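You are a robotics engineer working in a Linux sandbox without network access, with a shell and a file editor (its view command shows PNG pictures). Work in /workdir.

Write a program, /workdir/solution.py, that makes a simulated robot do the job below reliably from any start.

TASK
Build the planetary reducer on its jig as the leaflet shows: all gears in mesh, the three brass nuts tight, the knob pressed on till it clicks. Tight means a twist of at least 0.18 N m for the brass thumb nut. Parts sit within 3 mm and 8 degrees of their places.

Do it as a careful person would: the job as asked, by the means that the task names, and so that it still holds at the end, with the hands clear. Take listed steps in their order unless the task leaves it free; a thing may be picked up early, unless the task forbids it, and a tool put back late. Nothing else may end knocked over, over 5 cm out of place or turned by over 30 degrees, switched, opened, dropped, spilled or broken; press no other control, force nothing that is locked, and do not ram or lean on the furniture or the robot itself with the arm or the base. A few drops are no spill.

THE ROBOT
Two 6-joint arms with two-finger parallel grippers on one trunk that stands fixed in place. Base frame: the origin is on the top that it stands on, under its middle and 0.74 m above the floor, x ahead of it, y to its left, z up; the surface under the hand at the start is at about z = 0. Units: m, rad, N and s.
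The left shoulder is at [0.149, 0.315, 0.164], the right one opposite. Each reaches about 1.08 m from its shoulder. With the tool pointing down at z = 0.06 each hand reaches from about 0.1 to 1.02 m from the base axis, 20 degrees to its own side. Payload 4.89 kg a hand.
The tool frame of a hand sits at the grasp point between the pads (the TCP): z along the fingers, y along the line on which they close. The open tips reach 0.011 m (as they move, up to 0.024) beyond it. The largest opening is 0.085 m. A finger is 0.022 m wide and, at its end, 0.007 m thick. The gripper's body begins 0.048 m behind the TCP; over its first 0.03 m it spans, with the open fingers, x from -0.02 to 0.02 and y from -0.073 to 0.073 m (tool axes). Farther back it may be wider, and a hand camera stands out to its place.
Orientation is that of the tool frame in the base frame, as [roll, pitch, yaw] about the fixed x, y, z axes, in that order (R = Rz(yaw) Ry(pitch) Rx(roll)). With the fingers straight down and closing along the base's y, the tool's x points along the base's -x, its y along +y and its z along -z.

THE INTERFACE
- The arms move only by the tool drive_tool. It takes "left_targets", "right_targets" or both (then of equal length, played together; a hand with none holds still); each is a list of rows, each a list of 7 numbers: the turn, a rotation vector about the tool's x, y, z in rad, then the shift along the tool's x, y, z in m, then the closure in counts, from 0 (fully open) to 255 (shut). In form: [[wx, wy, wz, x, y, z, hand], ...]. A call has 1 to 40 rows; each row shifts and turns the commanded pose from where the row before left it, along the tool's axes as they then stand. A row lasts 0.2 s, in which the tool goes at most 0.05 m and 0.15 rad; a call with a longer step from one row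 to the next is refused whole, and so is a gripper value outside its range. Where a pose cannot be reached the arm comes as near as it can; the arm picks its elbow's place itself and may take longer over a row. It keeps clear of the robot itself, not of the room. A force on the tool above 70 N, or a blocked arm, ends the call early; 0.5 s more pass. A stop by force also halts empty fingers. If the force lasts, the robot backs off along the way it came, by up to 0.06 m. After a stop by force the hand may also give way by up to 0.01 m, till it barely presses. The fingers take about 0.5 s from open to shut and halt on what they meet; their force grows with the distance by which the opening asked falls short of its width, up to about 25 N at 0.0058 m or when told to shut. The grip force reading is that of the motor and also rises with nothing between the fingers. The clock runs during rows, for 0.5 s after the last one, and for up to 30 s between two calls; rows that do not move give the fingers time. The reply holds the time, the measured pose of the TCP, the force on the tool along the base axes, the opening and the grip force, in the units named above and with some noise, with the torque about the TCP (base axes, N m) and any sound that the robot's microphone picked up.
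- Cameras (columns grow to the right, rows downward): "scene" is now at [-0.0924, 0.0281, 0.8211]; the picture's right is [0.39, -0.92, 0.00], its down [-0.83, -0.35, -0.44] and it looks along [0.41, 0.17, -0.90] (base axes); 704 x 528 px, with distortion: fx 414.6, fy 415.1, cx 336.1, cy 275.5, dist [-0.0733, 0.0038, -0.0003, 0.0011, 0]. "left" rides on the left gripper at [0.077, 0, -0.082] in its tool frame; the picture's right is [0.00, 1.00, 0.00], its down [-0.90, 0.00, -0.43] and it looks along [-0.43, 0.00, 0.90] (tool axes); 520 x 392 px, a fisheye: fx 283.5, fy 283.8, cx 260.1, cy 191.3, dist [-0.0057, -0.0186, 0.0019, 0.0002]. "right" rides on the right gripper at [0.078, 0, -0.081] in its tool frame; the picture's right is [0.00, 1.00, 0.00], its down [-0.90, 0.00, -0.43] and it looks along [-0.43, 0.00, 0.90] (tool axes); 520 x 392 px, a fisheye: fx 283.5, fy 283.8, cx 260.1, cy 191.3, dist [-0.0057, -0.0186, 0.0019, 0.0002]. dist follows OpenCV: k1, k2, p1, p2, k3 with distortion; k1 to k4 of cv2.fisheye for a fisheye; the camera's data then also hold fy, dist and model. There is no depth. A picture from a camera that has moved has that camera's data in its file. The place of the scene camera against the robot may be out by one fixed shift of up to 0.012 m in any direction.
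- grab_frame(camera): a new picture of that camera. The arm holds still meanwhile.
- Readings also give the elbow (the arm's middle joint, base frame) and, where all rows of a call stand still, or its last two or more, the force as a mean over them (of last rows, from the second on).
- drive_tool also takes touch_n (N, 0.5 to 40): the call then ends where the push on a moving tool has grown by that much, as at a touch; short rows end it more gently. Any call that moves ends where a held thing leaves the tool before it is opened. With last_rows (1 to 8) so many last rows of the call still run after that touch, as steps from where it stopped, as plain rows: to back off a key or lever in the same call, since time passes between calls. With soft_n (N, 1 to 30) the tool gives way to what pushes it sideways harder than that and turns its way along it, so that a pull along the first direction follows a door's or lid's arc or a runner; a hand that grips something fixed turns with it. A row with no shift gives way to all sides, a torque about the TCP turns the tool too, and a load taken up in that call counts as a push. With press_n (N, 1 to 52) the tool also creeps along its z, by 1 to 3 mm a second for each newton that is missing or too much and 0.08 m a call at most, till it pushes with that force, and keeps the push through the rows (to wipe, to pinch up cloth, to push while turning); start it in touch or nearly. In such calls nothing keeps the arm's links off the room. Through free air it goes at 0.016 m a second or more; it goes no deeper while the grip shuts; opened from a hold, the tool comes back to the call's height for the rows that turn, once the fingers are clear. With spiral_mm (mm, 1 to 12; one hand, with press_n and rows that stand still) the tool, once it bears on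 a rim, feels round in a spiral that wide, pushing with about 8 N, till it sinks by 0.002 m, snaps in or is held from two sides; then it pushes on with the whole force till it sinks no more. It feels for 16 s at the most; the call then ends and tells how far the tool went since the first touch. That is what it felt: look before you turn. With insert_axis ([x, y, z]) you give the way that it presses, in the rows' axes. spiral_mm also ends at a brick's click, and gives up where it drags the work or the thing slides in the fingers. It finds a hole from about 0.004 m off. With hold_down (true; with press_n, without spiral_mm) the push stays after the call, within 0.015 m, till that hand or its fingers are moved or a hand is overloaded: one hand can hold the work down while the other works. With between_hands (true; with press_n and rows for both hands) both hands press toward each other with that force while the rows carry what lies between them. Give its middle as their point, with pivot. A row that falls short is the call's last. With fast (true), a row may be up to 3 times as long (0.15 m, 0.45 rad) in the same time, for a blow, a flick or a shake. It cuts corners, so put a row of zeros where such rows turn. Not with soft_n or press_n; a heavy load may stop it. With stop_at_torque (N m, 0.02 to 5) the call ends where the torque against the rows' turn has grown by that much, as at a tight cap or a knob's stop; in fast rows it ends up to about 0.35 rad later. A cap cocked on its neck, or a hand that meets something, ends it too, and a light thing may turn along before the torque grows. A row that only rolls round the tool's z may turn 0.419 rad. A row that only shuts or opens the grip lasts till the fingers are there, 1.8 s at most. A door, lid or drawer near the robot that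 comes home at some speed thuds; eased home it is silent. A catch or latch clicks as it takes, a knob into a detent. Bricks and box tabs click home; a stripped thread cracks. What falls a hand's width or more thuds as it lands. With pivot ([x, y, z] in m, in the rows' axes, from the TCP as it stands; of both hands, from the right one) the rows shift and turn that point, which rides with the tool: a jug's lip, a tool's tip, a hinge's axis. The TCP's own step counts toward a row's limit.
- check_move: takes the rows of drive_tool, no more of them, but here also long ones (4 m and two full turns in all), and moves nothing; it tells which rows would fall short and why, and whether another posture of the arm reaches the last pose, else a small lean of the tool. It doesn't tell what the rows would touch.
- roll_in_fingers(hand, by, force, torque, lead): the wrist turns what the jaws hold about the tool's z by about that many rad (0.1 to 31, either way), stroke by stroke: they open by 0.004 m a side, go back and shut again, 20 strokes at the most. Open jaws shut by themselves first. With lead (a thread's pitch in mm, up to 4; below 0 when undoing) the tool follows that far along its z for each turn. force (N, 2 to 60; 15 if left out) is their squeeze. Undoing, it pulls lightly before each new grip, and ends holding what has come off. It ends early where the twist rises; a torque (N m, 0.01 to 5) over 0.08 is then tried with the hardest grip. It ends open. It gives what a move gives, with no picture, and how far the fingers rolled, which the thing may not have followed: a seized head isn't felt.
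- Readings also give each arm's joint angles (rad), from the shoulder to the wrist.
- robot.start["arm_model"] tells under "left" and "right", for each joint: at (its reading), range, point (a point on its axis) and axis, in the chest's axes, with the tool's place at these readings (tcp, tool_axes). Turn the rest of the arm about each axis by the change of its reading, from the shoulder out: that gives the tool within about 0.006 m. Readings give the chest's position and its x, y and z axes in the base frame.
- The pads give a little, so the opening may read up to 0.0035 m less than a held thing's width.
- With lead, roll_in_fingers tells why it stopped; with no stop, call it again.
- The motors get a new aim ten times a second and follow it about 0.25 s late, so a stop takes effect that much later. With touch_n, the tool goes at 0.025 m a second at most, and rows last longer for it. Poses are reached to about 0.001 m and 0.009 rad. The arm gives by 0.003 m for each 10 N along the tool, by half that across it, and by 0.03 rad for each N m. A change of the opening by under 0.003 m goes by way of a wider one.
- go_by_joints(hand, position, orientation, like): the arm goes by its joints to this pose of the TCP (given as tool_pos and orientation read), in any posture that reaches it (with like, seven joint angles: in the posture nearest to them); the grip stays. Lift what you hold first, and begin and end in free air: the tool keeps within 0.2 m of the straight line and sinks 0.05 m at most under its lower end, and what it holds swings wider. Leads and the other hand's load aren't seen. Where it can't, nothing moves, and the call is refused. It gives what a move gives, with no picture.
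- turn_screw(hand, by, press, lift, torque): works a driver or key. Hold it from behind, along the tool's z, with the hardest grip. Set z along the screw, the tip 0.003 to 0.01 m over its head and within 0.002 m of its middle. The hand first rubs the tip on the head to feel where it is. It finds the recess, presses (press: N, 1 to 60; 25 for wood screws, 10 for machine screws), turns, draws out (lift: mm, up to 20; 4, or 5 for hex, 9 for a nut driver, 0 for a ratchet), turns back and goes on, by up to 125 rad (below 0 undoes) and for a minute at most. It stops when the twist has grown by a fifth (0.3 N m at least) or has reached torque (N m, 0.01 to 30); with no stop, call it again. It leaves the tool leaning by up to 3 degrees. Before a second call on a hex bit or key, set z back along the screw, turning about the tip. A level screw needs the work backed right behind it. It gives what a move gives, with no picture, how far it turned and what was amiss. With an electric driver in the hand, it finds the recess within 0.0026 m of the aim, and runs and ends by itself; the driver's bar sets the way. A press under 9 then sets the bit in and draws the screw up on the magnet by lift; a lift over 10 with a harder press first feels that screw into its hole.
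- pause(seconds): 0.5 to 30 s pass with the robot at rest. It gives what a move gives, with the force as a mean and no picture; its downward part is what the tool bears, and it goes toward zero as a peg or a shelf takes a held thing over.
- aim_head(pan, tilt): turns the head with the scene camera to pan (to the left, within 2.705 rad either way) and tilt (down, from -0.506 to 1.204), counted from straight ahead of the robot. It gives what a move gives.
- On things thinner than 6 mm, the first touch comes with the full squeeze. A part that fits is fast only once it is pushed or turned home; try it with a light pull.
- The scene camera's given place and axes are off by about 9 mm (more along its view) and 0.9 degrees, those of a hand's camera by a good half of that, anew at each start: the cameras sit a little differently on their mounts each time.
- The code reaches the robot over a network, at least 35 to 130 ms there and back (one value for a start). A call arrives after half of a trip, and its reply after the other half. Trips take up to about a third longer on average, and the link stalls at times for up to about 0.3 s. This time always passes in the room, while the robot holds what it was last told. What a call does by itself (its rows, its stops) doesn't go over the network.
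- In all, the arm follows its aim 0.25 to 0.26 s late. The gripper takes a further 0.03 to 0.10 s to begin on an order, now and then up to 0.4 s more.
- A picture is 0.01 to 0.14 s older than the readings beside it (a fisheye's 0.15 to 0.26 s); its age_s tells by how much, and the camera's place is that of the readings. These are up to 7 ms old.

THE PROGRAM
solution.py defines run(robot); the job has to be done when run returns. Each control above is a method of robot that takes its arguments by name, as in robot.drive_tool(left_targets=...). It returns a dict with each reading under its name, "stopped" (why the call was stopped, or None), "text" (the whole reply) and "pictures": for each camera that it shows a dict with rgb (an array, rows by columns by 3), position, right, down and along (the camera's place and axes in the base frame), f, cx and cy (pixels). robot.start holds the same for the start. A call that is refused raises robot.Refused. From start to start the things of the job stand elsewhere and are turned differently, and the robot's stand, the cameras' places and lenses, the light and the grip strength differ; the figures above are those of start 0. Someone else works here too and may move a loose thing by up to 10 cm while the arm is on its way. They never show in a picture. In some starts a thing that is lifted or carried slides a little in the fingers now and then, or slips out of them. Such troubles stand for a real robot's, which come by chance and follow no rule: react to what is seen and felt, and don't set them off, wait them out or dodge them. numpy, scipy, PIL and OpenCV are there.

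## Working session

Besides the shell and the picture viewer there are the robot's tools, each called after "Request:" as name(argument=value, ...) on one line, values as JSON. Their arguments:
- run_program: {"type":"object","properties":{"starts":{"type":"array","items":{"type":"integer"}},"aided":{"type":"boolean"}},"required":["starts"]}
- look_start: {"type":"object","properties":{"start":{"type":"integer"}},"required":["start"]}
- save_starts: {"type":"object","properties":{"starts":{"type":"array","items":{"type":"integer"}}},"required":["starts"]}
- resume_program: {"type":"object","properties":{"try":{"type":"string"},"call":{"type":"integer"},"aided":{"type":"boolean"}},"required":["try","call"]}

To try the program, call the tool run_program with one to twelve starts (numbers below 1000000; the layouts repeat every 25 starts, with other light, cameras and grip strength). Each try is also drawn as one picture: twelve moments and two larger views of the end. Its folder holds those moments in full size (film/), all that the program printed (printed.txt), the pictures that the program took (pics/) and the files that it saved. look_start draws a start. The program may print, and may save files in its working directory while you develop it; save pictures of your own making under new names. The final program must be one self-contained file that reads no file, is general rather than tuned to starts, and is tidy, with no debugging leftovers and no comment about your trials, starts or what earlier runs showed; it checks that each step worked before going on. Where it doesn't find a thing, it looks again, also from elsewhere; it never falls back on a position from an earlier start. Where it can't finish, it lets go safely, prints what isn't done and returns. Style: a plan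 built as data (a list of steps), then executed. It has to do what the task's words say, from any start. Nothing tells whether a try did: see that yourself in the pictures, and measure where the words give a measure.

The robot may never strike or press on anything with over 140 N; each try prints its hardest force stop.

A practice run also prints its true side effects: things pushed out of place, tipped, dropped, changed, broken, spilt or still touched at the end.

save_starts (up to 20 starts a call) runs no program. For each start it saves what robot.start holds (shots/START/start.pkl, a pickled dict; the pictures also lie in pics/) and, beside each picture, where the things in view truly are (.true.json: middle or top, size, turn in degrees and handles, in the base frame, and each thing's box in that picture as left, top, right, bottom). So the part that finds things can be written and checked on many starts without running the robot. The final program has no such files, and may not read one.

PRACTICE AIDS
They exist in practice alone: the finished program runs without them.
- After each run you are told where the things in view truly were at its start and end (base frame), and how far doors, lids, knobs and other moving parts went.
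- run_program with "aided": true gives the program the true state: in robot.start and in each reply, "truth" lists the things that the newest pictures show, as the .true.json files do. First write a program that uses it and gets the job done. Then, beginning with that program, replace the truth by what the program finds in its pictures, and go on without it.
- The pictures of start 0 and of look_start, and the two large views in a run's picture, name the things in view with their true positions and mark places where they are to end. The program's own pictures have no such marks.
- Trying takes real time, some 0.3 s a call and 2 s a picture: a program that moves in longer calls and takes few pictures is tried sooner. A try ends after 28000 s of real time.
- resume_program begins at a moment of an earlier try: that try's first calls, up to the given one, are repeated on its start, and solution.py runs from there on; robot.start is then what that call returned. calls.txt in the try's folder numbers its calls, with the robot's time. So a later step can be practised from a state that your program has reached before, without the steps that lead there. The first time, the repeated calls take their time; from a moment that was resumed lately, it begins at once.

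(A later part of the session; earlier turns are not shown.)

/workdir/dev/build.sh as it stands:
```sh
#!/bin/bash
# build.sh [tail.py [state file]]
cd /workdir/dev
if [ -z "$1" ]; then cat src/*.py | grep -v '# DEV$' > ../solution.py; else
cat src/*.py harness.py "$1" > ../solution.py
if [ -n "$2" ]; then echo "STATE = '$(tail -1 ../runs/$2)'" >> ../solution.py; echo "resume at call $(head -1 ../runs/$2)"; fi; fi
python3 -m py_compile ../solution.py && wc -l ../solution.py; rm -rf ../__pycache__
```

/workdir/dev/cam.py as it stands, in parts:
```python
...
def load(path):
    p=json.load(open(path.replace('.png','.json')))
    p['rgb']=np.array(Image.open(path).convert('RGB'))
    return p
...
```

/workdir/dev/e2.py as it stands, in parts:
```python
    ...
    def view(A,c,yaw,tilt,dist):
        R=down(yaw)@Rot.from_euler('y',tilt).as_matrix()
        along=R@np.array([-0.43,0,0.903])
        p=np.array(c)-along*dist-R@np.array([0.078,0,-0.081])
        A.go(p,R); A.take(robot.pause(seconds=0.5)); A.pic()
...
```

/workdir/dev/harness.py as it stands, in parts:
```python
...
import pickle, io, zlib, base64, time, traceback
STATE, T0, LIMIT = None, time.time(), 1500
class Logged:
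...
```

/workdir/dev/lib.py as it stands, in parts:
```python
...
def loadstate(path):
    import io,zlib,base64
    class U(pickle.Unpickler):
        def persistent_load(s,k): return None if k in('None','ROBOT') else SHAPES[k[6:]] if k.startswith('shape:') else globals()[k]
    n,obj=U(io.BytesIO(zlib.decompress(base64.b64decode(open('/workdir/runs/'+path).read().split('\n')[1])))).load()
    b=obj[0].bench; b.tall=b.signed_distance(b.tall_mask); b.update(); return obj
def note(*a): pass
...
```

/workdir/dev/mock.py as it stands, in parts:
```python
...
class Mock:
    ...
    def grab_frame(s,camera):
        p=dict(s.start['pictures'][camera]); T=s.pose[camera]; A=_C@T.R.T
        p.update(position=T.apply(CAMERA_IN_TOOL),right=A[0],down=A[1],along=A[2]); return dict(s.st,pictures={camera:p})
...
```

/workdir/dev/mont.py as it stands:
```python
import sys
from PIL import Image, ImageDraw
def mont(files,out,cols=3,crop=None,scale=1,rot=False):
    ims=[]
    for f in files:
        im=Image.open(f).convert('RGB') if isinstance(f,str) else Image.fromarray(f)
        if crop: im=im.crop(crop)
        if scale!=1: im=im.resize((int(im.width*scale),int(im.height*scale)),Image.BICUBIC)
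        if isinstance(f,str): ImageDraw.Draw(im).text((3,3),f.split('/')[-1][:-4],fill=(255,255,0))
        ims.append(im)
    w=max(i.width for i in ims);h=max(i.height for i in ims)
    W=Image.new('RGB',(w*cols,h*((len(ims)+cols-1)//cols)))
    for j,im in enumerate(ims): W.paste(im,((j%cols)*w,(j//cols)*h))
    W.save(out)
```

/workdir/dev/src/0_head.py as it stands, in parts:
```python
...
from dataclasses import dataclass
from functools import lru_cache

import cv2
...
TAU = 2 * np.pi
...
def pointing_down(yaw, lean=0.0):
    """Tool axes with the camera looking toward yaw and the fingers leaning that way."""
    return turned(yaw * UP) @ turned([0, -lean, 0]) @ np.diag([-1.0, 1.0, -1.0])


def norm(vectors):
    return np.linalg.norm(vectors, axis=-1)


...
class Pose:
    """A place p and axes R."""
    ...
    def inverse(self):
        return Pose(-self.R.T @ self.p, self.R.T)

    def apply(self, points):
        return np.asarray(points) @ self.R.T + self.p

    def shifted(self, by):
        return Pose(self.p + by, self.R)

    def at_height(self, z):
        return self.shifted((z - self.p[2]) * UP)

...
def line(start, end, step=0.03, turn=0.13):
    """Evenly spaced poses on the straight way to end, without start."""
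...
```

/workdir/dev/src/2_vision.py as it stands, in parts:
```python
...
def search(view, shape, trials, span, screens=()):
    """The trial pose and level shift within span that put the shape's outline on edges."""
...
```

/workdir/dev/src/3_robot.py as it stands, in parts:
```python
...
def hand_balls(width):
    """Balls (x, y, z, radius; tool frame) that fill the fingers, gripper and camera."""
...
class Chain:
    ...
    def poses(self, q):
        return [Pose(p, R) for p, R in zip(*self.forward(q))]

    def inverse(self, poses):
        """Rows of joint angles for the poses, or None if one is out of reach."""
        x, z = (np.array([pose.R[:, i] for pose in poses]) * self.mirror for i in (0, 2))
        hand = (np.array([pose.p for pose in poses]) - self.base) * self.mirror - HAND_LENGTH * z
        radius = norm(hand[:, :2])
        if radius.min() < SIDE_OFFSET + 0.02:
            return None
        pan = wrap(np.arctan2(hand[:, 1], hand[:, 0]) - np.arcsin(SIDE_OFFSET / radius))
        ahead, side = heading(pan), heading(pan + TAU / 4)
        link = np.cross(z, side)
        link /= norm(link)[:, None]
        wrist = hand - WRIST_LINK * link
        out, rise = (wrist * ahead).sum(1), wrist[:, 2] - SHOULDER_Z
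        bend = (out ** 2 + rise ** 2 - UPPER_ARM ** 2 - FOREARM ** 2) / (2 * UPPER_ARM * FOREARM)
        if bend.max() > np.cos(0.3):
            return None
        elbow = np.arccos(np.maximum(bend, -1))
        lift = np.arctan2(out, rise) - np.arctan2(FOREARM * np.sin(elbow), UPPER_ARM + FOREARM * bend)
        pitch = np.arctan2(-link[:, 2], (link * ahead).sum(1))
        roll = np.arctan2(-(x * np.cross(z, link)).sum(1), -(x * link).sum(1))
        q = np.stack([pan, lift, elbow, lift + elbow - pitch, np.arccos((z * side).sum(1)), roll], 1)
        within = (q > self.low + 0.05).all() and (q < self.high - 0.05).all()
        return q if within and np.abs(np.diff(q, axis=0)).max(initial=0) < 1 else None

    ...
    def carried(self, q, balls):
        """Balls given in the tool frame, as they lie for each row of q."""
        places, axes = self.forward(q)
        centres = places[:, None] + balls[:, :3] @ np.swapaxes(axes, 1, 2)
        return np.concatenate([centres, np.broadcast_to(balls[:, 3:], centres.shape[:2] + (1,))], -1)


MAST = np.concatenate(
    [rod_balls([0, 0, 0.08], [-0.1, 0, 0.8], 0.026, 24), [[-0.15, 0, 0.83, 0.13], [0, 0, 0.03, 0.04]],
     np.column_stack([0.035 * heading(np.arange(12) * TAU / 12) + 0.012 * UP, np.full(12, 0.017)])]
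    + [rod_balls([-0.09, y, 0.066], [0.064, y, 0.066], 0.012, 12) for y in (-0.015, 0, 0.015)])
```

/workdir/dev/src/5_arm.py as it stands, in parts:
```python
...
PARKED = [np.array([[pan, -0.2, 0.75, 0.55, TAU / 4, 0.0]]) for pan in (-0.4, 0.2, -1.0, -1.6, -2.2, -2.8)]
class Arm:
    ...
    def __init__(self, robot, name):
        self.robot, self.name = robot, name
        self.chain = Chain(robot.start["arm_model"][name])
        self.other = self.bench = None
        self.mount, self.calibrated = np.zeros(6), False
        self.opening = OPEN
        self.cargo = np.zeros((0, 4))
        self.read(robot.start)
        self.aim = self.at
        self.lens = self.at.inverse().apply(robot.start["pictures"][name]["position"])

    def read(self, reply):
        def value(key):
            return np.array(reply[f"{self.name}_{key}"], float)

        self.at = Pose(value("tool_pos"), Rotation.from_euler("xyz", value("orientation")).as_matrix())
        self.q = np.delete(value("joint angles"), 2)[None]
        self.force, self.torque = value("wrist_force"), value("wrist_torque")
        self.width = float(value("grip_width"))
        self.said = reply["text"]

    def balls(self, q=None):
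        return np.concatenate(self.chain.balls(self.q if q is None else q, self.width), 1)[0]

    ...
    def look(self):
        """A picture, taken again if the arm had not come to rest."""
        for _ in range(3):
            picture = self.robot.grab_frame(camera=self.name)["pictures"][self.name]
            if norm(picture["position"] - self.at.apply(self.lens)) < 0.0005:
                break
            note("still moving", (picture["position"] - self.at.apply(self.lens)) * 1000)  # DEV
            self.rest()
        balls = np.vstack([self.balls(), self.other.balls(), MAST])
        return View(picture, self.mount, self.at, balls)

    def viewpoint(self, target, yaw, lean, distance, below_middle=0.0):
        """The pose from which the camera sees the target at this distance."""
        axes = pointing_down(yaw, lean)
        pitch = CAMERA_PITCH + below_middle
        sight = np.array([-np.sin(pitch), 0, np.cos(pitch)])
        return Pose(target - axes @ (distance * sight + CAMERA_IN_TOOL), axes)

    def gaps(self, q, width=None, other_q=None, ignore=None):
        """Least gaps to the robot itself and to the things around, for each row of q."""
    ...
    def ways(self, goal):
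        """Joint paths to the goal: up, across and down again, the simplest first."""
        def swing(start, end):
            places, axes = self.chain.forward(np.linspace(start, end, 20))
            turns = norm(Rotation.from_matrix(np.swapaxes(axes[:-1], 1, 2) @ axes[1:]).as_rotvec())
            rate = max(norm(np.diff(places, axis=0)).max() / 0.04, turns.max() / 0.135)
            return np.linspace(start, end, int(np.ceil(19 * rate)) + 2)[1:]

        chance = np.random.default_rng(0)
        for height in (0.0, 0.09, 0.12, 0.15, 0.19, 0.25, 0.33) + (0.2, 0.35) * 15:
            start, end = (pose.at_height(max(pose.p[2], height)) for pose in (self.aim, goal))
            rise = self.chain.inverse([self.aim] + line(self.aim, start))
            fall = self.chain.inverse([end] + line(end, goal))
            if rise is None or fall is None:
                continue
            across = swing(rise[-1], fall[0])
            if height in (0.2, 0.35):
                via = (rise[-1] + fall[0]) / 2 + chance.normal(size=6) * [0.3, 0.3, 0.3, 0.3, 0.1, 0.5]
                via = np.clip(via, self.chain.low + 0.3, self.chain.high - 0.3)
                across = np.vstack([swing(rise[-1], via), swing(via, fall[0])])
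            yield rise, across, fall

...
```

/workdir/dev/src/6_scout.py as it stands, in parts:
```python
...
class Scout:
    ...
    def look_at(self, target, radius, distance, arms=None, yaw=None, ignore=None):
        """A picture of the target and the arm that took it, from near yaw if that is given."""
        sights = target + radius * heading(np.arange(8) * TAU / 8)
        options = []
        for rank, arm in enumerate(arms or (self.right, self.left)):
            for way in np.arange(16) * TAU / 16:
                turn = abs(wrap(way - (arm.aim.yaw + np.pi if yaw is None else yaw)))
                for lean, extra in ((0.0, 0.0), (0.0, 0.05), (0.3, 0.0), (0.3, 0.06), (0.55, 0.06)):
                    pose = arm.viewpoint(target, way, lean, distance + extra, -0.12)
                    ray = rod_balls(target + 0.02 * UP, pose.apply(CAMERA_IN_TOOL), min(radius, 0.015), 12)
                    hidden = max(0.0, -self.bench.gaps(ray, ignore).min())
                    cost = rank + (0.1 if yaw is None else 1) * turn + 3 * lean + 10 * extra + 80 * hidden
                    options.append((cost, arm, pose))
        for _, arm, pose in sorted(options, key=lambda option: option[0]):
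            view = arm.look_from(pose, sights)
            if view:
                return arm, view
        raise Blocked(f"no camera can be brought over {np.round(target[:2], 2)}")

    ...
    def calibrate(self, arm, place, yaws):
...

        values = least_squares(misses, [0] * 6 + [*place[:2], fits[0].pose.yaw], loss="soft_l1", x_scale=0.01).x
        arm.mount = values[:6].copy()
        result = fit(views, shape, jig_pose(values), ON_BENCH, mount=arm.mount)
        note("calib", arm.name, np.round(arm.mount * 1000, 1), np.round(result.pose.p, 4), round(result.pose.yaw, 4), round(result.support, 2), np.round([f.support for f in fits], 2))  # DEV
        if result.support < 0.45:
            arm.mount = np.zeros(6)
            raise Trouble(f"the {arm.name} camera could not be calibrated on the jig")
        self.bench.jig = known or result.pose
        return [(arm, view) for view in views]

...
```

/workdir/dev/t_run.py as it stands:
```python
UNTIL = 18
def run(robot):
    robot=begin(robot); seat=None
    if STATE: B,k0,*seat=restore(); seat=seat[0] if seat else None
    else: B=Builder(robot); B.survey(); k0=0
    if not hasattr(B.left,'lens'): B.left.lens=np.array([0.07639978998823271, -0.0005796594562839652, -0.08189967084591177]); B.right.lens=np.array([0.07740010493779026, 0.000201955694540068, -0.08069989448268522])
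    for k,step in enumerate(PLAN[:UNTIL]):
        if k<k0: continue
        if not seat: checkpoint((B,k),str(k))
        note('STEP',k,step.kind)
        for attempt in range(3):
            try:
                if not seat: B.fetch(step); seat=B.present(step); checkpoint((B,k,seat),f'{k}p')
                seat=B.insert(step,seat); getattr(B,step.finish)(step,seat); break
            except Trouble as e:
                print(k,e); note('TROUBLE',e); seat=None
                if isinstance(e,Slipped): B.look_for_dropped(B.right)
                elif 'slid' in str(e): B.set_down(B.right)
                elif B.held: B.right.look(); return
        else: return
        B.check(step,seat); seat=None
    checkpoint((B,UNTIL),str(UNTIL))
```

```bash
cd /workdir && python3 - <<'E'
import re
p='dev/src/5_arm.py'; s=open(p).read()
s=s.replace('''        self.mount, self.calibrated = np.zeros(6), False
''','''        self.mount, self.bias = np.zeros(6), np.zeros(3)
''')
s=s.replace('''        self.lens = self.at.inverse().apply(robot.start["pictures"][name]["position"])
''','')
s=s.replace('''        self.at = Pose(value("tool_pos"), Rotation''','''        self.at = Pose(value("tool_pos") + self.bias, Rotation''')
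old=s[s.index('        """A picture, taken again if'):s.index('        balls = np.vstack([self.balls(), self.other.balls(), MAST])')]
s=s.replace(old,'''        picture = self.robot.grab_frame(camera=self.name)["pictures"][self.name]
''')
s=s.replace('''    def viewpoint(self''','''    def agree_with(self, views):
        """Finds the level shift between the tool's readings and the camera's place, from views of several yaws."""
        rows = np.vstack([np.hstack([view.tool.R, np.eye(3)[:, :2]]) for view in views] + [0.05 * np.eye(5)[3:]])
        offsets = np.concatenate([view.given.p - view.tool.p for view in views] + [np.zeros(2)])
        shift = np.append(np.linalg.lstsq(rows, offsets, rcond=None)[0][3:], 0)
        self.bias, self.at, self.aim = self.bias + shift, self.at.shifted(shift), self.aim.shifted(shift)

    def viewpoint(self''')
s=s.replace('''            start, end = (pose.at_height(max(pose.p[2], height)) for pose in (self.aim, goal))
            rise = self.chain.inverse([self.aim] + line(self.aim, start))
            fall = self.chain.inverse([end] + line(end, goal))
            if rise is None or fall is None:
                continue
''','''            rise, fall = climb(self.aim, height), climb(goal, height)
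            if rise is None or fall is None:
                continue
            fall = fall[::-1]
''')
s=s.replace('''        chance = np.random.default_rng(0)
''','''        def climb(pose, height):
            """Straight up, or drawing in toward the shoulder where the arm is stretched."""
            inward = (self.chain.base - pose.p) * [1, 1, 0]
            for share in (0, 0.04, 0.08, 0.15):
                top = pose.at_height(max(pose.p[2], height)).shifted(share * inward)
                path = self.chain.inverse([pose] + line(pose, top))
                if path is not None:
                    return path
            return None

        chance = np.random.default_rng(0)
''')
open(p,'w').write(s)
p='dev/src/6_scout.py'; s=open(p).read()
s=s.replace('''        self.bench.jig = known or result.pose
''','''        arm.agree_with(views)
        note("bias", arm.bias * 1000)  # DEV
        self.bench.jig = known or result.pose
''')
open(p,'w').write(s)
p='dev/src/0_head.py'; s=open(p).read()
s=s.replace('from functools import lru_cache\n','')
open(p,'w').write(s)
E
grep -n "calib\|STEP 8" runs/018_start7/log.txt | head; dev/lg 020 'STEP 8' 30 200
cat > dev/e1.py <<'E'
from lib import *
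B,k=loadstate('020_start7/state_8.b64')
a=B.right
a.aim=a.at=Pose(np.array([0.525,0.436,0.093]),pointing_down(0,0.3))
import re
L=[l for l in open('/workdir/runs/020_start7/log.txt') if ' p[525' in l or ' p[524' in l][-1]
o=np.radians([float(x) for x in re.search(r'o\[(.*?)\]',L).group(1).split()])
a.aim=a.at=Pose(a.at.p,Rotation.from_euler('xyz',o).as_matrix()); a.q=a.chain.inverse([a.at]); print(a.q)
goal=a.chain.poses(PARKED[0])[0]
for n,(rise,across,fall) in enumerate(a.ways(goal)):
    path=np.vstack([rise,across,fall]); own,around=a.gaps(path)
    lowest=a.chain.carried(across,hand_balls(a.width))
    print(n,len(rise),len(across),own.min().round(3),own[0].round(3),around.min().round(3),around[0].round(3),(lowest[...,2]-lowest[...,3]).min().round(3))
    if n>8: break
E
dev/py e1.py
```

```text
26:   # calib right [ -3.   -4.3 -12.7 -10.4   2.6  -2. ] [0.2924 0.0797 0.    ] 0. 0.87 [0.87 0.95 0.93 0.94]
34:   # calib left [  0.2  -1.4  -0.4 -12.2   2.3   0.2] [0.2934 0.0792 0.    ] -0. 0.83 [0.92 0.81 0.94]
 # STEP 8 ring
303 t533.4 {24} p[525.0 435.8 92.8] o[17.0 -112.8] F[-0.05 0.08 -0.15] T[0.02 0.0 -0.03] w0.0682 
 # examine ring 1. [0.5234 0.4375 0. ] {'ring': 0.9} [0.524 0.437 0. ] [6.94 0. ]
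 # hold merit 0.
305 t538.4 {left: 1} p[249.9 246.0 672.3] o[0.1 168.6] F[-0.05 -0.2 -0.14] T[-0.03 -0.04 0.0] w0.0212 
306 t541.0 {left: 10} p[315.1 382.4 672.1] o[0.1 -157.2] F[-0.43 0.59 0.01] T[0.01 -0.05 0.01] w0.0212 
 # TROUBLE the right arm has no clear way to [ 0.315 -0.382 0.673]
307 t543.5 {9} p[525.1 435.7 92.8] o[17.0 -112.8] F[0.05 0.0 -0.05] T[0.01 0.01 0.0] w0.0682 
 # examine ring 1. [0.524 0.437 0. ] {'ring': 0.92} [0.5239 0.437 0. ] [6.94 0. ]
 # hold merit 0.
309 t545.6 {left: 1} p[315.1 382.3 672.1] o[0.1 -157.2] F[-0.19 -0.52 0.14] T[0.0 0.0 0.0] w0.0212 
 # TROUBLE the right arm has no clear way to [ 0.315 -0.382 0.673]
310 t548.2 {9} p[525.1 435.7 92.8] o[17.0 -112.8] F[0.03 -0.01 -0.13] T[0.02 -0.04 -0.01] w0.0682 
 # examine ring 1. [0.5239 0.437 0. ] {'ring': 0.91} [0.524 0.437 0. ] [6.94 0. ]
 # hold merit 0.
312 t550.4 {left: 1} p[315.1 382.3 672.1] o[0.1 -157.2] F[0.34 0.04 0.06] T[0.0 0.03 0.0] w0.0212 
 # TROUBLE the right arm has no clear way to [ 0.315 -0.382 0.673]
None
```

```bash
cd /workdir && python3 - <<'E'
p='dev/src/3_robot.py'; s=open(p).read()
s=s.replace('''    def inverse(self, poses):
        """Rows of joint angles for the poses, or None if one is out of reach."""''','''    def inverse(self, poses, margin=0.05):
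        """Rows of joint angles for the poses, or None if one is out of reach or within margin of a limit."""''')
s=s.replace("np.cos(0.3):","np.cos(6 * margin):")
s=s.replace("(q > self.low + 0.05).all() and (q < self.high - 0.05).all()","(q > self.low + margin).all() and (q < self.high - margin).all()")
open(p,'w').write(s)
p='dev/src/5_arm.py'; s=open(p).read()
s=s.replace("path = self.chain.inverse([pose] + line(pose, top))","path = self.chain.inverse([pose] + line(pose, top), margin=0.02)")
open(p,'w').write(s)
p='dev/src/6_scout.py'; s=open(p).read()
s=s.replace('''            for way in np.arange(16) * TAU / 16:
''','''            rank += 20 * max(0.0, norm(target - arm.chain.base) - 0.87)
            for way in np.arange(16) * TAU / 16:
''')
open(p,'w').write(s)
p='dev/t_run.py'; s=open(p).read()
import re
s=re.sub(r"    if not hasattr\(B.left,'lens'\).*\n","    if not hasattr(B.left,'bias'): B.left.bias=np.zeros(3); B.right.bias=np.array([0.00057,0,0])\n",s)
open(p,'w').write(s)
E
sed -i 's/a.chain.inverse(\[a.at\])/a.chain.inverse([a.at],0.02)/' dev/e1.py; dev/py e1.py
cat > dev/e2.py <<'E'
from lib import *
import re
L=open('/workdir/runs/018_start7/log.txt').read().split('\n')
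P=sorted(glob.glob('/workdir/runs/018_start7/pics/*_right.png'))
last=None; rows=[];ys=[]; k=0
tools=[]
for l in L:
    m=re.search(r' p\[(.*?)\] o\[(.*?)\]',l)
    if m and 'left' not in l: last=Pose(np.array([float(x) for x in m.group(1).split()])/1000,Rotation.from_euler('xyz',np.radians([float(x) for x in m.group(2).split()])).as_matrix())
    if 'pic right' in l: tools.append(last)
print(len(tools),len(P),P[:3])
P=P[-len(tools):]
for t,p in zip(tools,P):
    rows.append(np.hstack([t.R,np.eye(3)[:,:2]])); ys.append(np.array(json.load(open(p.replace('.png','.json')))['position'])-t.p)
A=np.vstack(rows);y=np.concatenate(ys); x=np.linalg.lstsq(A,y,rcond=None)[0]; print(x*1000,((A@x-y)*1000).reshape(-1,3).std(0))
E
dev/py e2.py
```

```text
[[ 0.91564805  1.27072026  0.28342884  1.8407773   1.49296702 -0.2464983 ]]
0 2 41 0.089 0.107 -0.048 0.055 0.097
1 2 41 0.089 0.107 -0.048 0.055 0.097
2 2 41 0.089 0.107 -0.044 0.055 0.123
3 4 38 0.089 0.107 -0.013 0.055 0.153
4 5 38 0.089 0.107 -0.005 0.055 0.192
5 7 37 0.089 0.107 0.004 0.055 0.251
6 10 35 0.089 0.107 0.04 0.055 0.329
7 5 34 0.089 0.107 0.026 0.055 0.199
8 11 28 0.089 0.107 0.055 0.055 0.34
9 5 45 0.089 0.107 -0.113 0.055 0.197
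38 39 ['/workdir/runs/018_start7/pics/000_right.png', '/workdir/runs/018_start7/pics/010_right.png', '/workdir/runs/018_start7/pics/012_right.png']
[ 7.69196025e+01 -5.75666952e-02 -8.05562365e+01 -5.77586412e-01
  4.48771672e-02] [0.16438106 0.17021094 0.15526836]
```

```bash
cd /workdir && sed -i 's/0.00057,0,0/-0.00058,0,0/' dev/t_run.py && sed -i 's/time.time(), 1500/time.time(), 3000/' dev/harness.py && dev/build.sh t_run.py 020_start7/state_8.b64
```

```text
resume at call 302
1696 ../solution.py
```

Request:
resume_program(try="020_start7", call=302)

```text
start 7: the program crashed; ended at 687 s after 92 calls; force stops 1, the hardest at 78 N; side effects: none; picture: runs/021_start7/film.png
truly, at the start (base frame, m): bearing housing middle [0.419, 0.248, 0.009], turned 155.0 degrees; ball bearing middle [0.188, 0.145, 0.007], turned -128.0 degrees; output carrier middle [0.109, 0.036, 0.019], turned 161.0 degrees; middle carrier middle [0.358, -0.304, 0.015], turned -1.0 degrees; sun gear middle [0.435, 0.088, 0.017], turned -108.0 degrees; reducer cover middle [0.422, -0.183, 0.004], turned 135.0 degrees; ring gear middle [0.533, 0.439, 0.01], turned -83.0 degrees; planet gear middle [0.388, 0.007, 0.006], turned -36.0 degrees; planet gear middle [0.313, -0.17, 0.006], turned -161.0 degrees; planet gear middle [0.457, 0.008, 0.006], turned 124.0 degrees; ring gear middle [0.282, 0.417, 0.01], turned -108.0 degrees; planet gear middle [0.255, -0.168, 0.006], turned 66.0 degrees; planet gear middle [0.428, -0.293, 0.006], turned 10.0 degrees; planet gear middle [0.246, -0.271, 0.006], turned -4.0 degrees; input knob middle [0.182, -0.062, 0.009], turned -138.0 degrees; brass thumb nut middle [0.297, 0.177, 0.008], turned -95.0 degrees
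truly, at the end (base frame, m): bearing housing middle [0.301, 0.08, 0.023], turned -90.0 degrees; output carrier middle [0.293, 0.08, 0.029], turned 2.0 degrees; middle carrier middle [0.361, -0.305, 0.015], turned 1.0 degrees; sun gear middle [0.435, 0.088, 0.017], turned -108.0 degrees; reducer cover middle [0.422, -0.183, 0.004], turned 135.0 degrees; ring gear middle [0.301, 0.08, 0.06], turned -90.0 degrees; planet gear middle [0.317, 0.081, 0.043], turned -35.0 degrees; planet gear middle [0.282, 0.059, 0.043], turned 176.0 degrees; planet gear middle [0.28, 0.101, 0.043], turned 178.0 degrees; ring gear middle [0.301, 0.08, 0.041], turned -90.0 degrees; planet gear middle [0.317, 0.08, 0.055], turned 56.0 degrees; planet gear middle [0.428, -0.293, 0.006], turned 10.0 degrees; planet gear middle [0.24, -0.273, 0.006], turned -2.0 degrees; input knob middle [0.182, -0.062, 0.009], turned -138.0 degrees; brass thumb nut middle [0.297, 0.177, 0.008], turned -95.0 degrees; brass thumb nut middle [0.18, 0.044, 0.008], turned -95.0 degrees
10 stopped in row 2 (right hand): the arm was blocked (arm near the robot's body); the commanded pose is now the measured one
10 stopped in row 1 (right hand): the force on the tool passed its limit at 78 N (the readings are from after the stop); the commanded pose is now the measured one
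10 the part slipped out of the fingers
Traceback (most recent call last):
  File "solution.py", line 1686, in run
    if not seat: B.fetch(step); seat=B.present(step); checkpoint((B,k,seat),f'{k}p')
                 ~~~~~~~^^^^^^
  File "solution.py", line 1502, in fetch
    part, best_merit, best = self.find(step.kind), 0.0, None
                             ~~~~~~~~~^^^^^^^^^^^
  File "solution.py", line 1217, in find
    _, view = self.look_at(part.middle, SHAPES[kind].radius, 0.17, yaw=yaw, ignore=part)
              ~~~~~~~~~~~~^^^^^^^^^^^^^^^^^^^^^^^^^^^^^^^^^^^^^^^^^^^^^^^^^^^^^^^^^^^^^^
  File "solution.py", line 1120, in look_at
    view = arm.look_from(pose, sights)
  File "solution.py", line 1062, in look_from
    self.travel(pose, rest=3)
    ~~~~~~~~~~~^^^^^^^^^^^^^^
  File "solution.py", line 1024, in travel
    self.play(poses + poses[-1:] * rest)
    ~~~~~~~~~^^^^^^^^^^^^^^^^^^^^^^^^^^^
  File "solution.py", line 902, in play
    raise Slipped("the part slipped out of the fingers")
<run_path>.Slipped: the part slipped out of the fingers

During handling of the above exception, another exception occurred:

Traceback (most recent call last):
  File "solution.py", line 1690, in run
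    if isinstance(e,Slipped): B.look_for_dropped(B.right)
                              ~~~~~~~~~~~~~~~~~~^^^^^^^^^
  File "solution.py", line 1390, in look_for_dropped
    below = (arm.at @ self.held).p * [1, 1, 0]
             ~~~~~~~^~~~~~~~~~~
  File "solution.py", line 76, in __matmul__
    return Pose(self.p + self.R @ other.p, self.R @ other.R)
                                  ^^^^^^^
AttributeError: 'NoneType' object has no attribute 'p'
```

```bash
cd /workdir && dev/lg 021 'STEP 8' 140 190
```

```text
 # STEP 8 ring
303 t535.1 {left: 30} p[546.8 432.2 90.7] o[0.0 157.8] F[0.06 0.47 -0.03] T[-0.02 0.02 -0.03] w0.085 
 # examine ring 1. [0.5234 0.4375 0. ] {'ring': 0.89} [0.5257 0.4372 0. ] [6.88 0. ]
 # hold merit 0.
305 t540.6 {left: 1} p[546.8 432.1 90.6] o[0.0 157.8] F[-0.01 0.0 0.02] T[-0.04 -0.01 -0.01] w0.0214 
306 t543.2 {left: 10} p[538.5 477.8 78.7] o[0.0 162.0] F[0.04 0.31 0.04] T[-0.01 0.03 0.03] w0.0214 
 # examine ring 1. [0.5257 0.4372 0. ] {'ring': 0.86} [0.5256 0.437 0. ] [6.86 0. ]
308 t546.8 {left: 10 t6 S} p[537.0 473.1 46.2] o[0.0 162.0] F[0.6 -0.7 -0.2] T[0.0 0.0 -0.01] w0.0214 
309 t547.8 {left: 2 t6 S} p[538.1 474.6 44.6] o[0.0 162.0] F[0.2 0.1 1.4] T[-0.03 -0.02 0.01] w0.0214 
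310 t548.7 {left: 2 t6 S} p[538.2 473.6 45.4] o[0.0 162.0] F[0.5 -0.3 -1.4] T[0.01 -0.02 0.03] w0.0214 
311 t550.2 {left: 5 t4 S} p[537.3 473.8 33.8] o[0.0 162.0] F[-0.3 0.8 -0.4] T[0.0 0.01 0.0] w0.0214 
312 t551.4 {left: 1} p[537.3 473.8 33.7] o[0.0 162.0] F[0.0 -0.03 0.09] T[0.04 0.03 0.03] w0.0109 
 # grip ring 0.01 [ -0.22 -38.78 33.48] [ 0. -38.6 33.3]
313 t553.2 {left: 6 S} p[537.0 473.6 78.6] o[0.0 162.0] F[0.0 0.2 -0.1] T[-0.01 0.01 -0.02] w0.0109 
314 t554.2 {left: 2} p[537.0 473.6 78.6] o[0.0 162.0] F[0.08 -0.04 -0.31] T[0.02 -0.01 0.01] w0.0109 
 # in hand 0.9 [-0.0811 -0.596 -0.1894] [ 0.2247 -0.3565 0.193 ]
 # in hand 0.9 [-0.0834 -0.5993 -0.1847] [ 0.2286 -0.3591 0.1965]
 # in hand 0.92 [-0.1417 -0.6085 -0.2535] [ 0.3033 -0.6114 0.1994]
316 t557.8 {left: 13} p[420.8 334.5 78.5] o[-0.4 162.0] F[0.02 0.23 -0.68] T[0.03 -0.01 -0.01] w0.0109 
 # in hand 0.94 [-0.4251 -0.217 0.0763] [ 0.025 -0.1242 -0.0438]
 # in hand 0.94 [-0.4251 -0.217 0.0763] [ 0.025 -0.1242 -0.0438]
 # in hand 0.94 [-0.4778 -0.234 0.1184] [ 0.0507 -0.2188 -0.046 ]
318 t561.2 {left: 12 t4 S} p[420.2 332.7 37.7] o[-0.4 162.0] F[1.1 -0.5 -0.4] T[0.05 0.0 -0.03] w0.0109 
319 t563.0 {left: 8 t2.5 S} p[419.2 333.0 33.7] o[-0.2 162.1] F[0.2 0.3 -0.6] T[0.03 0.03 0.02] w0.0109 stopped in row 7 (left hand): touch
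320 t563.9 {left: 1} p[419.2 333.0 33.6] o[-0.2 162.1] F[-0.15 0.06 -0.13] T[0.06 -0.04 0.02] w0.0207 
321 t565.7 {left: 6 S} p[418.9 332.9 79.0] o[-0.2 162.1] F[0.4 -1.2 0.1] T[0.02 0.03 -0.04] w0.0207 
322 t571.0 {left: 23} p[314.0 385.7 671.7] o[0.1 -156.9] F[-1.05 -0.3 0.48] T[0.02 -0.01 -0.02] w0.0207 
323 t574.8 {16} p[416.3 317.7 92.7] o[-0.2 -112.6] F[0.08 0.1 -0.09] T[0.03 0.01 0.0] w0.0677 
 # examine ring 1. [0.408 0.296 0. ] {'ring': 0.88} [0.406 0.2966 0. ] [6.87 0. ]
 # hold merit 0.01
325 t580.0 {1} p[416.3 317.7 92.6] o[-0.2 -112.6] F[-0.35 -0.11 -0.31] T[-0.01 -0.01 0.0] w0.0206 
326 t582.8 {11} p[434.7 274.0 81.0] o[-0.1 -128.2] F[-0.16 0.28 -0.05] T[0.02 0.01 0.01] w0.0206 
 # examine ring 1. [0.406 0.2966 0. ] {'ring': 0.91} [0.4057 0.2964 0. ] [6.9 0. ]
328 t586.7 {11 t6 S} p[436.6 272.2 44.9] o[-0.1 -128.2] F[-0.1 0.5 0.7] T[0.02 -0.01 0.01] w0.0206 
329 t588.2 {5 t4 S} p[436.9 272.0 32.7] o[-0.1 -128.2] F[-0.5 -0.7 0.0] T[0.0 0.0 0.02] w0.0206 
330 t589.2 {1} p[436.9 272.0 32.8] o[-0.1 -128.2] F[0.09 0.08 0.2] T[0.02 -0.01 0.04] w0.0109 
 # grip ring 0.01 [-0.32 39.42 32.46] [-0. 38.6 33.3]
331 t591.0 {6 S} p[436.8 272.6 78.1] o[-0.2 -128.2] F[0.1 0.0 0.2] T[-0.02 -0.05 -0.01] w0.0109 
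332 t592.0 {2} p[436.9 272.6 77.8] o[-0.1 -128.2] F[-0.21 0.3 -0.56] T[-0.05 0.02 -0.01] w0.0109 
 # in hand 0.93 [-0.8088 0.7029 0.1299] [-0.1307 -0.3394 -0.0918]
 # in hand 0.93 [-0.8175 0.7085 0.1378] [-0.135 -0.3404 -0.0932]
 # in hand 0.94 [-0.98 0.78 0.29] [-0.1952 -0.587 -0.0728]
334 t596.1 {16} p[316.4 54.3 139.7] o[-0.6 -134.9] F[-0.22 -0.06 -0.43] T[0.01 0.0 0.0] w0.0109 
 # in hand 0.86 [-0.0155 -0.2595 -0.0197] [-0.1175 -0.1765 0.059 ]
 # in hand 0.86 [-0.0155 -0.2595 -0.0197] [-0.1175 -0.1765 0.059 ]
 # in hand 0.86 [-0.0757 -0.2327 0.0219] [-0.1622 -0.2937 0.0755]
 # checkpoint 8p real 295
336 t598.5 {7 t6 S} p[319.5 52.3 119.9] o[-0.8 -135.4] F[-0.1 0.4 -1.1] T[0.01 -0.02 -0.01] w0.0109 
337 t599.4 {2 t6 S} p[319.5 51.5 119.6] o[-0.8 -135.4] F[-0.2 0.1 -0.8] T[0.0 0.0 -0.02] w0.0109 
 # aimed [-0.24 -0.13 36.76] -0.37
338 t604.0 {20 P3.0} p[319.5 51.7 99.3] o[-0.6 -135.3] F[0.08 0.52 -0.5] T[0.0 0.01 0.02] w0.0109 
 # pressed 66.5 [ 0.3 -0.4 -0.7]
339 t607.7 {16 P3.0} p[319.5 51.7 85.5] o[-0.6 -135.2] F[0.15 1.44 -0.36] T[0.04 -0.02 0.04] w0.0109 
 # pressed 52.7 [-0.8 1.7 0. ]
340 t609.1 {4 P3.0} p[319.3 51.5 82.8] o[-0.4 -135.2] F[0.08 2.02 0.36] T[0.05 0.04 0.05] w0.0109 
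 # pressed 50.08 [-0.2 2.1 2.8]
341 t610.2 {3 P3.0} p[319.4 51.5 82.8] o[-0.4 -135.2] F[-0.35 1.96 2.83] T[0.06 -0.03 0.07] w0.0109 
 # pressed 50.08 [0. 3. 1.4]
 # in [-0.3341 0.0217 0.0807] -0.2
342 t611.2 {1} p[319.5 51.3 81.5] o[-0.8 -135.2] F[-0.16 0.55 0.46] T[-0.03 -0.02 0.0] w0.0213 
343 t613.1 {7 S} p[319.3 50.8 134.5] o[-0.8 -135.2] F[0.1 0.0 -0.8] T[0.0 0.01 -0.04] w0.0213 
344 t614.1 {2} p[319.4 50.9 134.3] o[-0.8 -135.2] F[0.01 -0.41 0.05] T[0.0 0.0 -0.01] w0.0213 
 # check 0.7 [-0.4457 -0.6251 0.102 ] [0.1206 0.0063]
 # checkpoint 9 real 321
 # STEP 9 planet
346 t617.7 {14} p[271.9 -150.1 86.5] o[0.1 -135.2] F[-0.12 -0.21 -0.08] T[0.01 0.01 -0.01] w0.0213 
 # examine planet 1. [ 0.2546 -0.1694 0. ] {'planet': 0.98} [ 0.2534 -0.1679 0. ] [-8.45 0. ]
 # hold merit 0.01
348 t619.5 {1} p[271.9 -150.1 86.4] o[0.1 -135.2] F[-0.09 -0.19 -0.02] T[0.02 0.02 0.04] w0.0362 
349 t622.1 {10} p[253.4 -167.1 75.6] o[0.2 -143.6] F[-0.03 0.06 -0.16] T[0.01 -0.05 -0.03] w0.0362 
 # examine planet 1. [ 0.2534 -0.1679 0. ] {'planet': 0.97} [ 0.2534 -0.1679 0. ] [-8.44 0. ]
351 t625.3 {11 t6 S} p[253.1 -167.3 37.3] o[0.2 -143.6] F[0.0 -0.3 -0.4] T[0.0 0.0 -0.01] w0.0362 
352 t626.2 {2 t6 S} p[255.3 -168.6 38.2] o[0.2 -143.6] F[-0.9 0.2 -0.4] T[-0.01 0.0 -0.01] w0.0362 
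353 t627.2 {2 t6 S} p[253.6 -167.3 38.2] o[0.2 -143.6] F[-0.2 0.1 0.4] T[-0.02 0.05 0.01] w0.0362 
354 t628.3 {3 t4 S} p[253.8 -168.5 31.5] o[0.2 -143.6] F[-0.1 -1.2 0.1] T[0.04 -0.02 0.02] w0.0362 
355 t629.3 {2 t4 S} p[254.0 -167.3 30.4] o[0.2 -143.6] F[0.5 -0.2 -0.3] T[-0.02 0.0 0.01] w0.0362 
356 t630.2 {2 t4 S} p[253.7 -168.5 30.1] o[0.2 -143.6] F[-0.5 -0.8 -1.0] T[-0.03 -0.02 0.01] w0.0362 
357 t631.2 {1} p[253.7 -168.5 30.1] o[0.2 -143.6] F[0.02 0.08 0.18] T[0.01 0.01 0.02] w0.0266 
 # grip planet 0.03 [-0.47 0.11 30.1 ] [ 0. 0. 30.86]
358 t633.0 {6 S} p[253.5 -168.8 75.5] o[0.2 -143.6] F[-0.3 0.2 0.7] T[0.0 -0.02 0.01] w0.0266 
359 t634.0 {2} p[253.5 -168.7 75.3] o[0.2 -143.6] F[0.31 0.07 -0.08] T[-0.01 0.05 0.02] w0.0266 
 # in hand 0.86 [ 0.2532 -0.1959 0.1385] [ 0.0011 -0.0041 0.0364]
 # in hand 0.86 [ 0.2532 -0.1959 0.1385] [ 0.0011 -0.0041 0.0364]
 # in hand 0.99 [-2.35 -0.17 3.21] [ 0.2785 -0.7787 0.1024]
361 t638.2 {16} p[317.9 79.4 137.1] o[0.2 -152.4] F[0.13 0.43 -0.06] T[-0.03 0.01 -0.01] w0.0266 
 # in hand 0.96 [-0.2768 0.5537 0.0784] [0.0133 0.0108 0.0322]
 # in hand 0.95 [-0.287 0.5606 0.0881] [0.0052 0.0091 0.0183]
 # in hand 0.97 [-1.79 0.49 1.89] [ 0.5168 -0.3321 0.193 ]
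 # checkpoint 9p real 347
363 t641.2 {11 t6 S} p[317.2 79.6 101.3] o[0.2 -152.4] F[0.3 -0.4 0.5] T[-0.03 0.03 -0.03] w0.0266 
 # aimed [ 0.4 0.01 14.79] -0.32
364 t644.5 {14 P3} p[317.0 79.7 92.7] o[0.2 -152.5] F[-0.24 -0.36 1.46] T[-0.07 -0.02 -0.02] w0.0266 
 # pressed 62.38 [ 0.2 -0.6 2.3]
365 t646.5 {7 P3} p[317.0 79.7 92.7] o[0.2 -152.4] F[-0.52 -0.64 3.01] T[-0.06 -0.03 -0.03] w0.0266 
 # pressed 62.38 [-0.1 -1.1 3.3]
 # in [0.26 0.07 6.18] -0.32
366 t647.5 {1} p[317.0 79.6 91.9] o[0.1 -152.4] F[-0.02 -0.76 1.92] T[-0.04 0.0 0.01] w0.0369 
367 t648.4 {2 S} p[316.8 79.8 103.5] o[0.2 -152.4] F[-0.5 -0.7 -0.7] T[0.02 -0.01 -0.04] w0.0366 
368 t649.4 {1} p[316.8 79.8 103.5] o[0.1 -152.4] F[-0.02 -0.06 -0.47] T[-0.01 -0.01 0.01] w0.0001 
369 t650.5 {3 t6 S} p[314.3 80.0 100.8] o[0.1 -152.4] F[-0.8 0.3 -0.5] T[0.02 -0.01 0.05] w0.0001 
370 t652.7 {8 P5} p[313.4 80.3 86.3] o[0.1 -152.4] F[0.18 0.23 -0.08] T[-0.02 -0.01 -0.01] w0.0001 
 # planet top 62.31 [0.2 0.7 0.5]
371 t653.6 {2 S} p[313.1 80.0 96.0] o[0.2 -152.4] F[0.1 -0.9 0.4] T[-0.01 -0.01 0.01] w0.0001 
372 t655.2 {5 S} p[313.7 79.7 135.3] o[0.2 -152.4] F[0.6 0.2 0.2] T[-0.03 -0.02 0.03] w0.0361 
373 t656.1 {2} p[313.8 79.7 135.1] o[0.2 -152.4] F[-0.19 -0.03 -0.04] T[-0.01 0.02 0.02] w0.0361 
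 # check 0.51 [0.3522 0.5075 0.004 ] [0.01 4.29]
 # carrier turn -1.1
 # checkpoint 10 real 398
 # STEP 10 planet
375 t660.9 {20} p[268.4 -258.7 85.1] o[0.1 -157.7] F[-0.07 -0.5 -0.3] T[-0.01 -0.01 -0.02] w0.0361 
 # examine planet 1. [ 0.2471 -0.271 0. ] {'planet': 0.96} [ 0.2454 -0.2713 0. ] [11.66 0. ]
 # hold merit 0.01
377 t662.7 {1} p[268.4 -258.7 85.1] o[0.1 -157.7] F[0.01 0.03 -0.09] T[0.01 0.03 0.03] w0.0361 
378 t665.1 {9} p[243.3 -268.9 74.8] o[-0.1 -153.7] F[-0.13 0.1 -0.04] T[-0.01 0.02 -0.01] w0.0361 
 # examine planet 1. [ 0.2454 -0.2713 0. ] {'planet': 0.97} [ 0.2451 -0.2709 0. ] [11.62 0. ]
380 t668.0 {11 t6 S} p[245.2 -271.0 39.9] o[-0.1 -153.7] F[-0.9 -1.2 -0.1] T[-0.03 -0.01 0.0] w0.0361 right hand out of reach approached as far as the arm can: row 10 (row 10: the arm would 
381 t669.0 {2 t6 S} p[246.1 -271.3 37.6] o[-0.1 -153.7] F[-0.3 0.6 -0.3] T[0.01 0.0 0.03] w0.0361 
382 t669.8 {3 t4 S} p[246.2 -271.3 37.1] o[-0.1 -153.8] F[-0.8 -0.1 -0.6] T[0.0 -0.01 0.03] w0.0361 stops so far: 1 / stopped in row 2: the arm was blocked (arm near the robots body)
 # TROUBLE stopped in row 2 (right hand): the arm was blocked (arm near the robot's body); the commanded pose is now the measured one
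383 t672.5 {10} p[268.6 -261.5 85.5] o[0.0 -157.4] F[-0.1 0.17 -0.13] T[-0.02 -0.03 0.03] w0.0361 stops so far: 1
 # examine planet 1. [ 0.2451 -0.2709 0. ] {'planet': 0.97} [ 0.2453 -0.2713 0. ] [11.57 0. ]
 # hold merit 0.01
385 t674.0 {1} p[268.6 -261.5 85.5] o[0.0 -157.4] F[0.2 -0.2 -0.01] T[0.0 0.02 0.02] w0.0361 stops so far: 1
386 t676.4 {9} p[245.7 -272.6 74.4] o[0.1 -153.4] F[-0.1 -0.01 -0.38] T[-0.01 0.02 -0.01] w0.0361 stops so far: 1
 # examine planet 1. [ 0.2453 -0.2713 0. ] {'planet': 0.95} [ 0.2451 -0.2712 0. ] [11.49 0. ]
388 t679.4 {11 t6 S} p[245.2 -271.5 40.3] o[0.1 -153.4] F[0.9 0.1 0.4] T[-0.01 -0.02 0.05] w0.0361 right hand out of reach approached as far as the arm can: row 10 (row 10: the arm would mee
389 t680.4 {2 t6 S} p[245.1 -271.4 38.4] o[0.1 -153.4] F[-0.4 -0.8 0.0] T[-0.02 0.02 -0.03] w0.0361 stops so far: 1
390 t681.8 {4 t4 S} p[250.3 -271.0 33.3] o[0.4 -153.4] F[0.0 0.4 -0.2] T[-0.01 -0.01 0.0] w0.0361 stops so far: 1
391 t682.9 {3 t4 S} p[251.4 -270.1 36.1] o[1.2 -153.4] F[-0.7 0.6 0.0] T[0.03 0.0 0.01] w0.0361 stops so far: 1
392 t684.1 {3 t4 S} p[251.1 -271.5 35.0] o[0.8 -153.4] F[-0.1 -0.7 0.3] T[0.0 0.01 -0.01] w0.0361 stops so far: 1
393 t685.0 {1} p[239.1 -271.5 36.1] o[-0.8 -153.5] F[1.76 1.33 14.43] T[0.18 -1.2 -0.03] w0.0 stops so far: 2 the hardest at 78 N / stopped in row 1: the force on the tool passed its limit a
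 # TROUBLE stopped in row 1 (right hand): the force on the tool passed its limit at 78 N (the readings are from after the stop); the commanded pose is now the measured one
394 t686.6 {10} p[240.1 -271.9 53.0] o[-0.2 -153.4] F[-0.3 0.0 0.0] T[0.02 0.0 0.0] w0.0 stops so far: 2 the hardest at 78 N / stopped in row 3: the held thing left the tool
 # TROUBLE the part slipped out of the fingers
```

View /workdir/runs/021_start7/film.png

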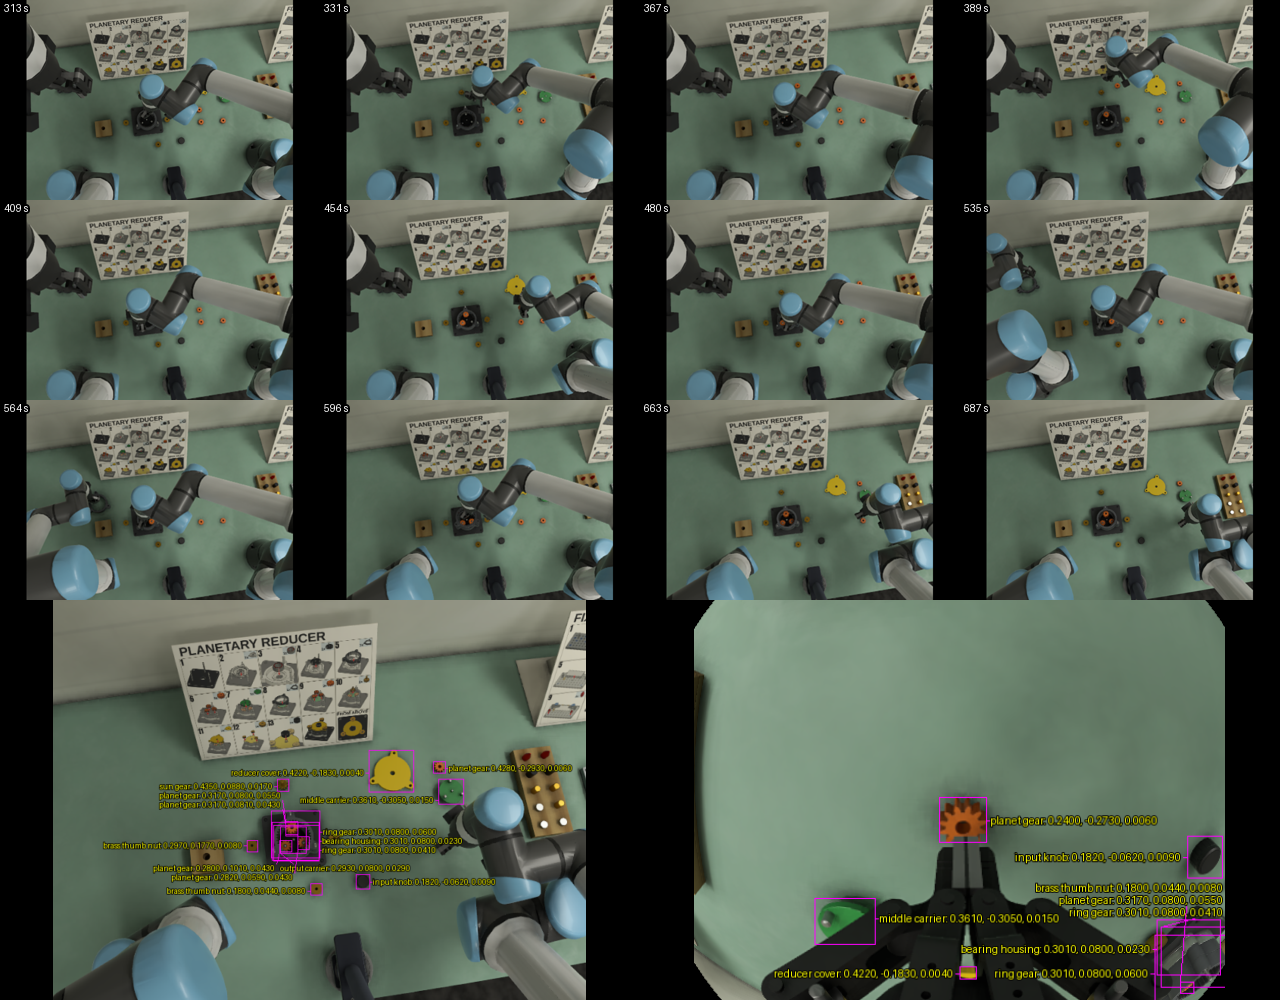

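```bash
cd /workdir && grep -n "out of reach" runs/021_start7/log.txt | cut -c150-600; grep -rn "would meet\|near the robot" runs/*/log.txt runs/*/printed.txt | sed 's/.*\(row [0-9]*: the arm would.*\)/\1/' | cut -c1-150 | sort | uniq -c | head; sed -n 285,302p runs/021_start7/calls.txt | cut -c1-200; cat > dev/e1.py <<'E'
from lib import *
B,k=loadstate('020_start7/state_8.b64')
a=B.right
for z in (0.075,0.04,0.03):
    P=Pose(np.array([0.2452,-0.271,z]),Rotation.from_euler('xyz',[np.pi,0,np.radians(-153.7)]).as_matrix())
    q=a.chain.inverse([P]); inner,outer,hand=a.chain.balls(q,0.036)
    g=np.array([[norm(h[:3]-i[:3])-h[3]-i[3] for i in inner[0]] for h in hand[0]]); i=np.unravel_index(g.argmin(),g.shape)
    g2=np.array([[norm(h[:3]-i[:3])-h[3]-i[3] for i in inner[0]] for h in outer[0,14:]]); i2=np.unravel_index(g2.argmin(),g2.shape)
    print(z,q.round(2),g.min().round(3),i,hand[0,i[0]].round(3),inner[0,i[1]].round(3),g2.min().round(3),i2,a.gaps(q,0.036,PARKED[0])[0])
E
dev/py e1.py
```

```text
ut of reach approached as far as the arm can: row 10 (row 10: the arm would meet the robots body; short by 0.001 m and 0.0 rad)
of reach approached as far as the arm can: row 10 (row 10: the arm would meet the robots body; short by 0.003 m and 0.0 rad) / stops so far: 1
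      1 row 10: the arm would meet the other arm; short by 0.009 m and 0.035 rad)
      1 row 10: the arm would meet the robots body; short by 0.001 m and 0.0 rad)
      1 row 10: the arm would meet the robots body; short by 0.003 m and 0.0 rad) / stops so far: 1
      1 row 12: the arm would meet the other arm; short by 0.014 m and 0.105 rad)
      1 row 13: the arm would meet the other arm; short by 0.004 m and 0.052 rad)
      1 row 15: the arm would meet the other arm; short by 0.007 m and 0.052 rad)
      1 row 1: the arm would meet the other arm; short by 0.263 m and 0.0 rad; no clear posture reaches the last pose from here)', 'pictures': {}}
      1 row 21: the arm would meet the robots body; short by 0.011 m and 0.035 rad)
      1 row 23: the arm would meet the robots body; short by 0.011 m and 0.035 rad)
      1 row 25: the arm would meet the other arm; short by 0.005 m and 0.122 rad)
285 504.7 s drive_tool
286 506.7 s drive_tool
287 507.7 s drive_tool
288 507.7 s grab_frame
289 512.8 s drive_tool
290 512.8 s grab_frame
291 516.5 s drive_tool
292 519.7 s drive_tool
293 520.9 s drive_tool
294 522.0 s drive_tool
295 524.4 s drive_tool
296 525.3 s drive_tool
297 525.3 s grab_frame
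298 526.3 s drive_tool
299 526.3 s grab_frame
300 527.3 s drive_tool
301 527.3 s grab_frame
302 528.3 s drive_tool
0.075 [[ 0.08 -0.61  2.7   2.09  1.57 -0.38]] 0.032 (np.int64(42), np.int64(6)) [ 0.168 -0.309  0.175  0.023] [ 0.052 -0.32   0.164  0.062] 0.073 (np.int64(4), np.int64(9)) [0.03201146]
0.04 [[ 0.08 -0.49  2.78  2.29  1.57 -0.38]] 0.029 (np.int64(0), np.int64(9)) [ 0.126 -0.28   0.282  0.043] [ 0.024 -0.284  0.211  0.052] 0.046 (np.int64(4), np.int64(9)) [0.02877625]
0.03 [[ 0.08 -0.44  2.79  2.35  1.57 -0.38]] 0.021 (np.int64(0), np.int64(9)) [ 0.126 -0.28   0.272  0.043] [ 0.026 -0.284  0.212  0.052] 0.038 (np.int64(4), np.int64(9)) [0.02088864]
```

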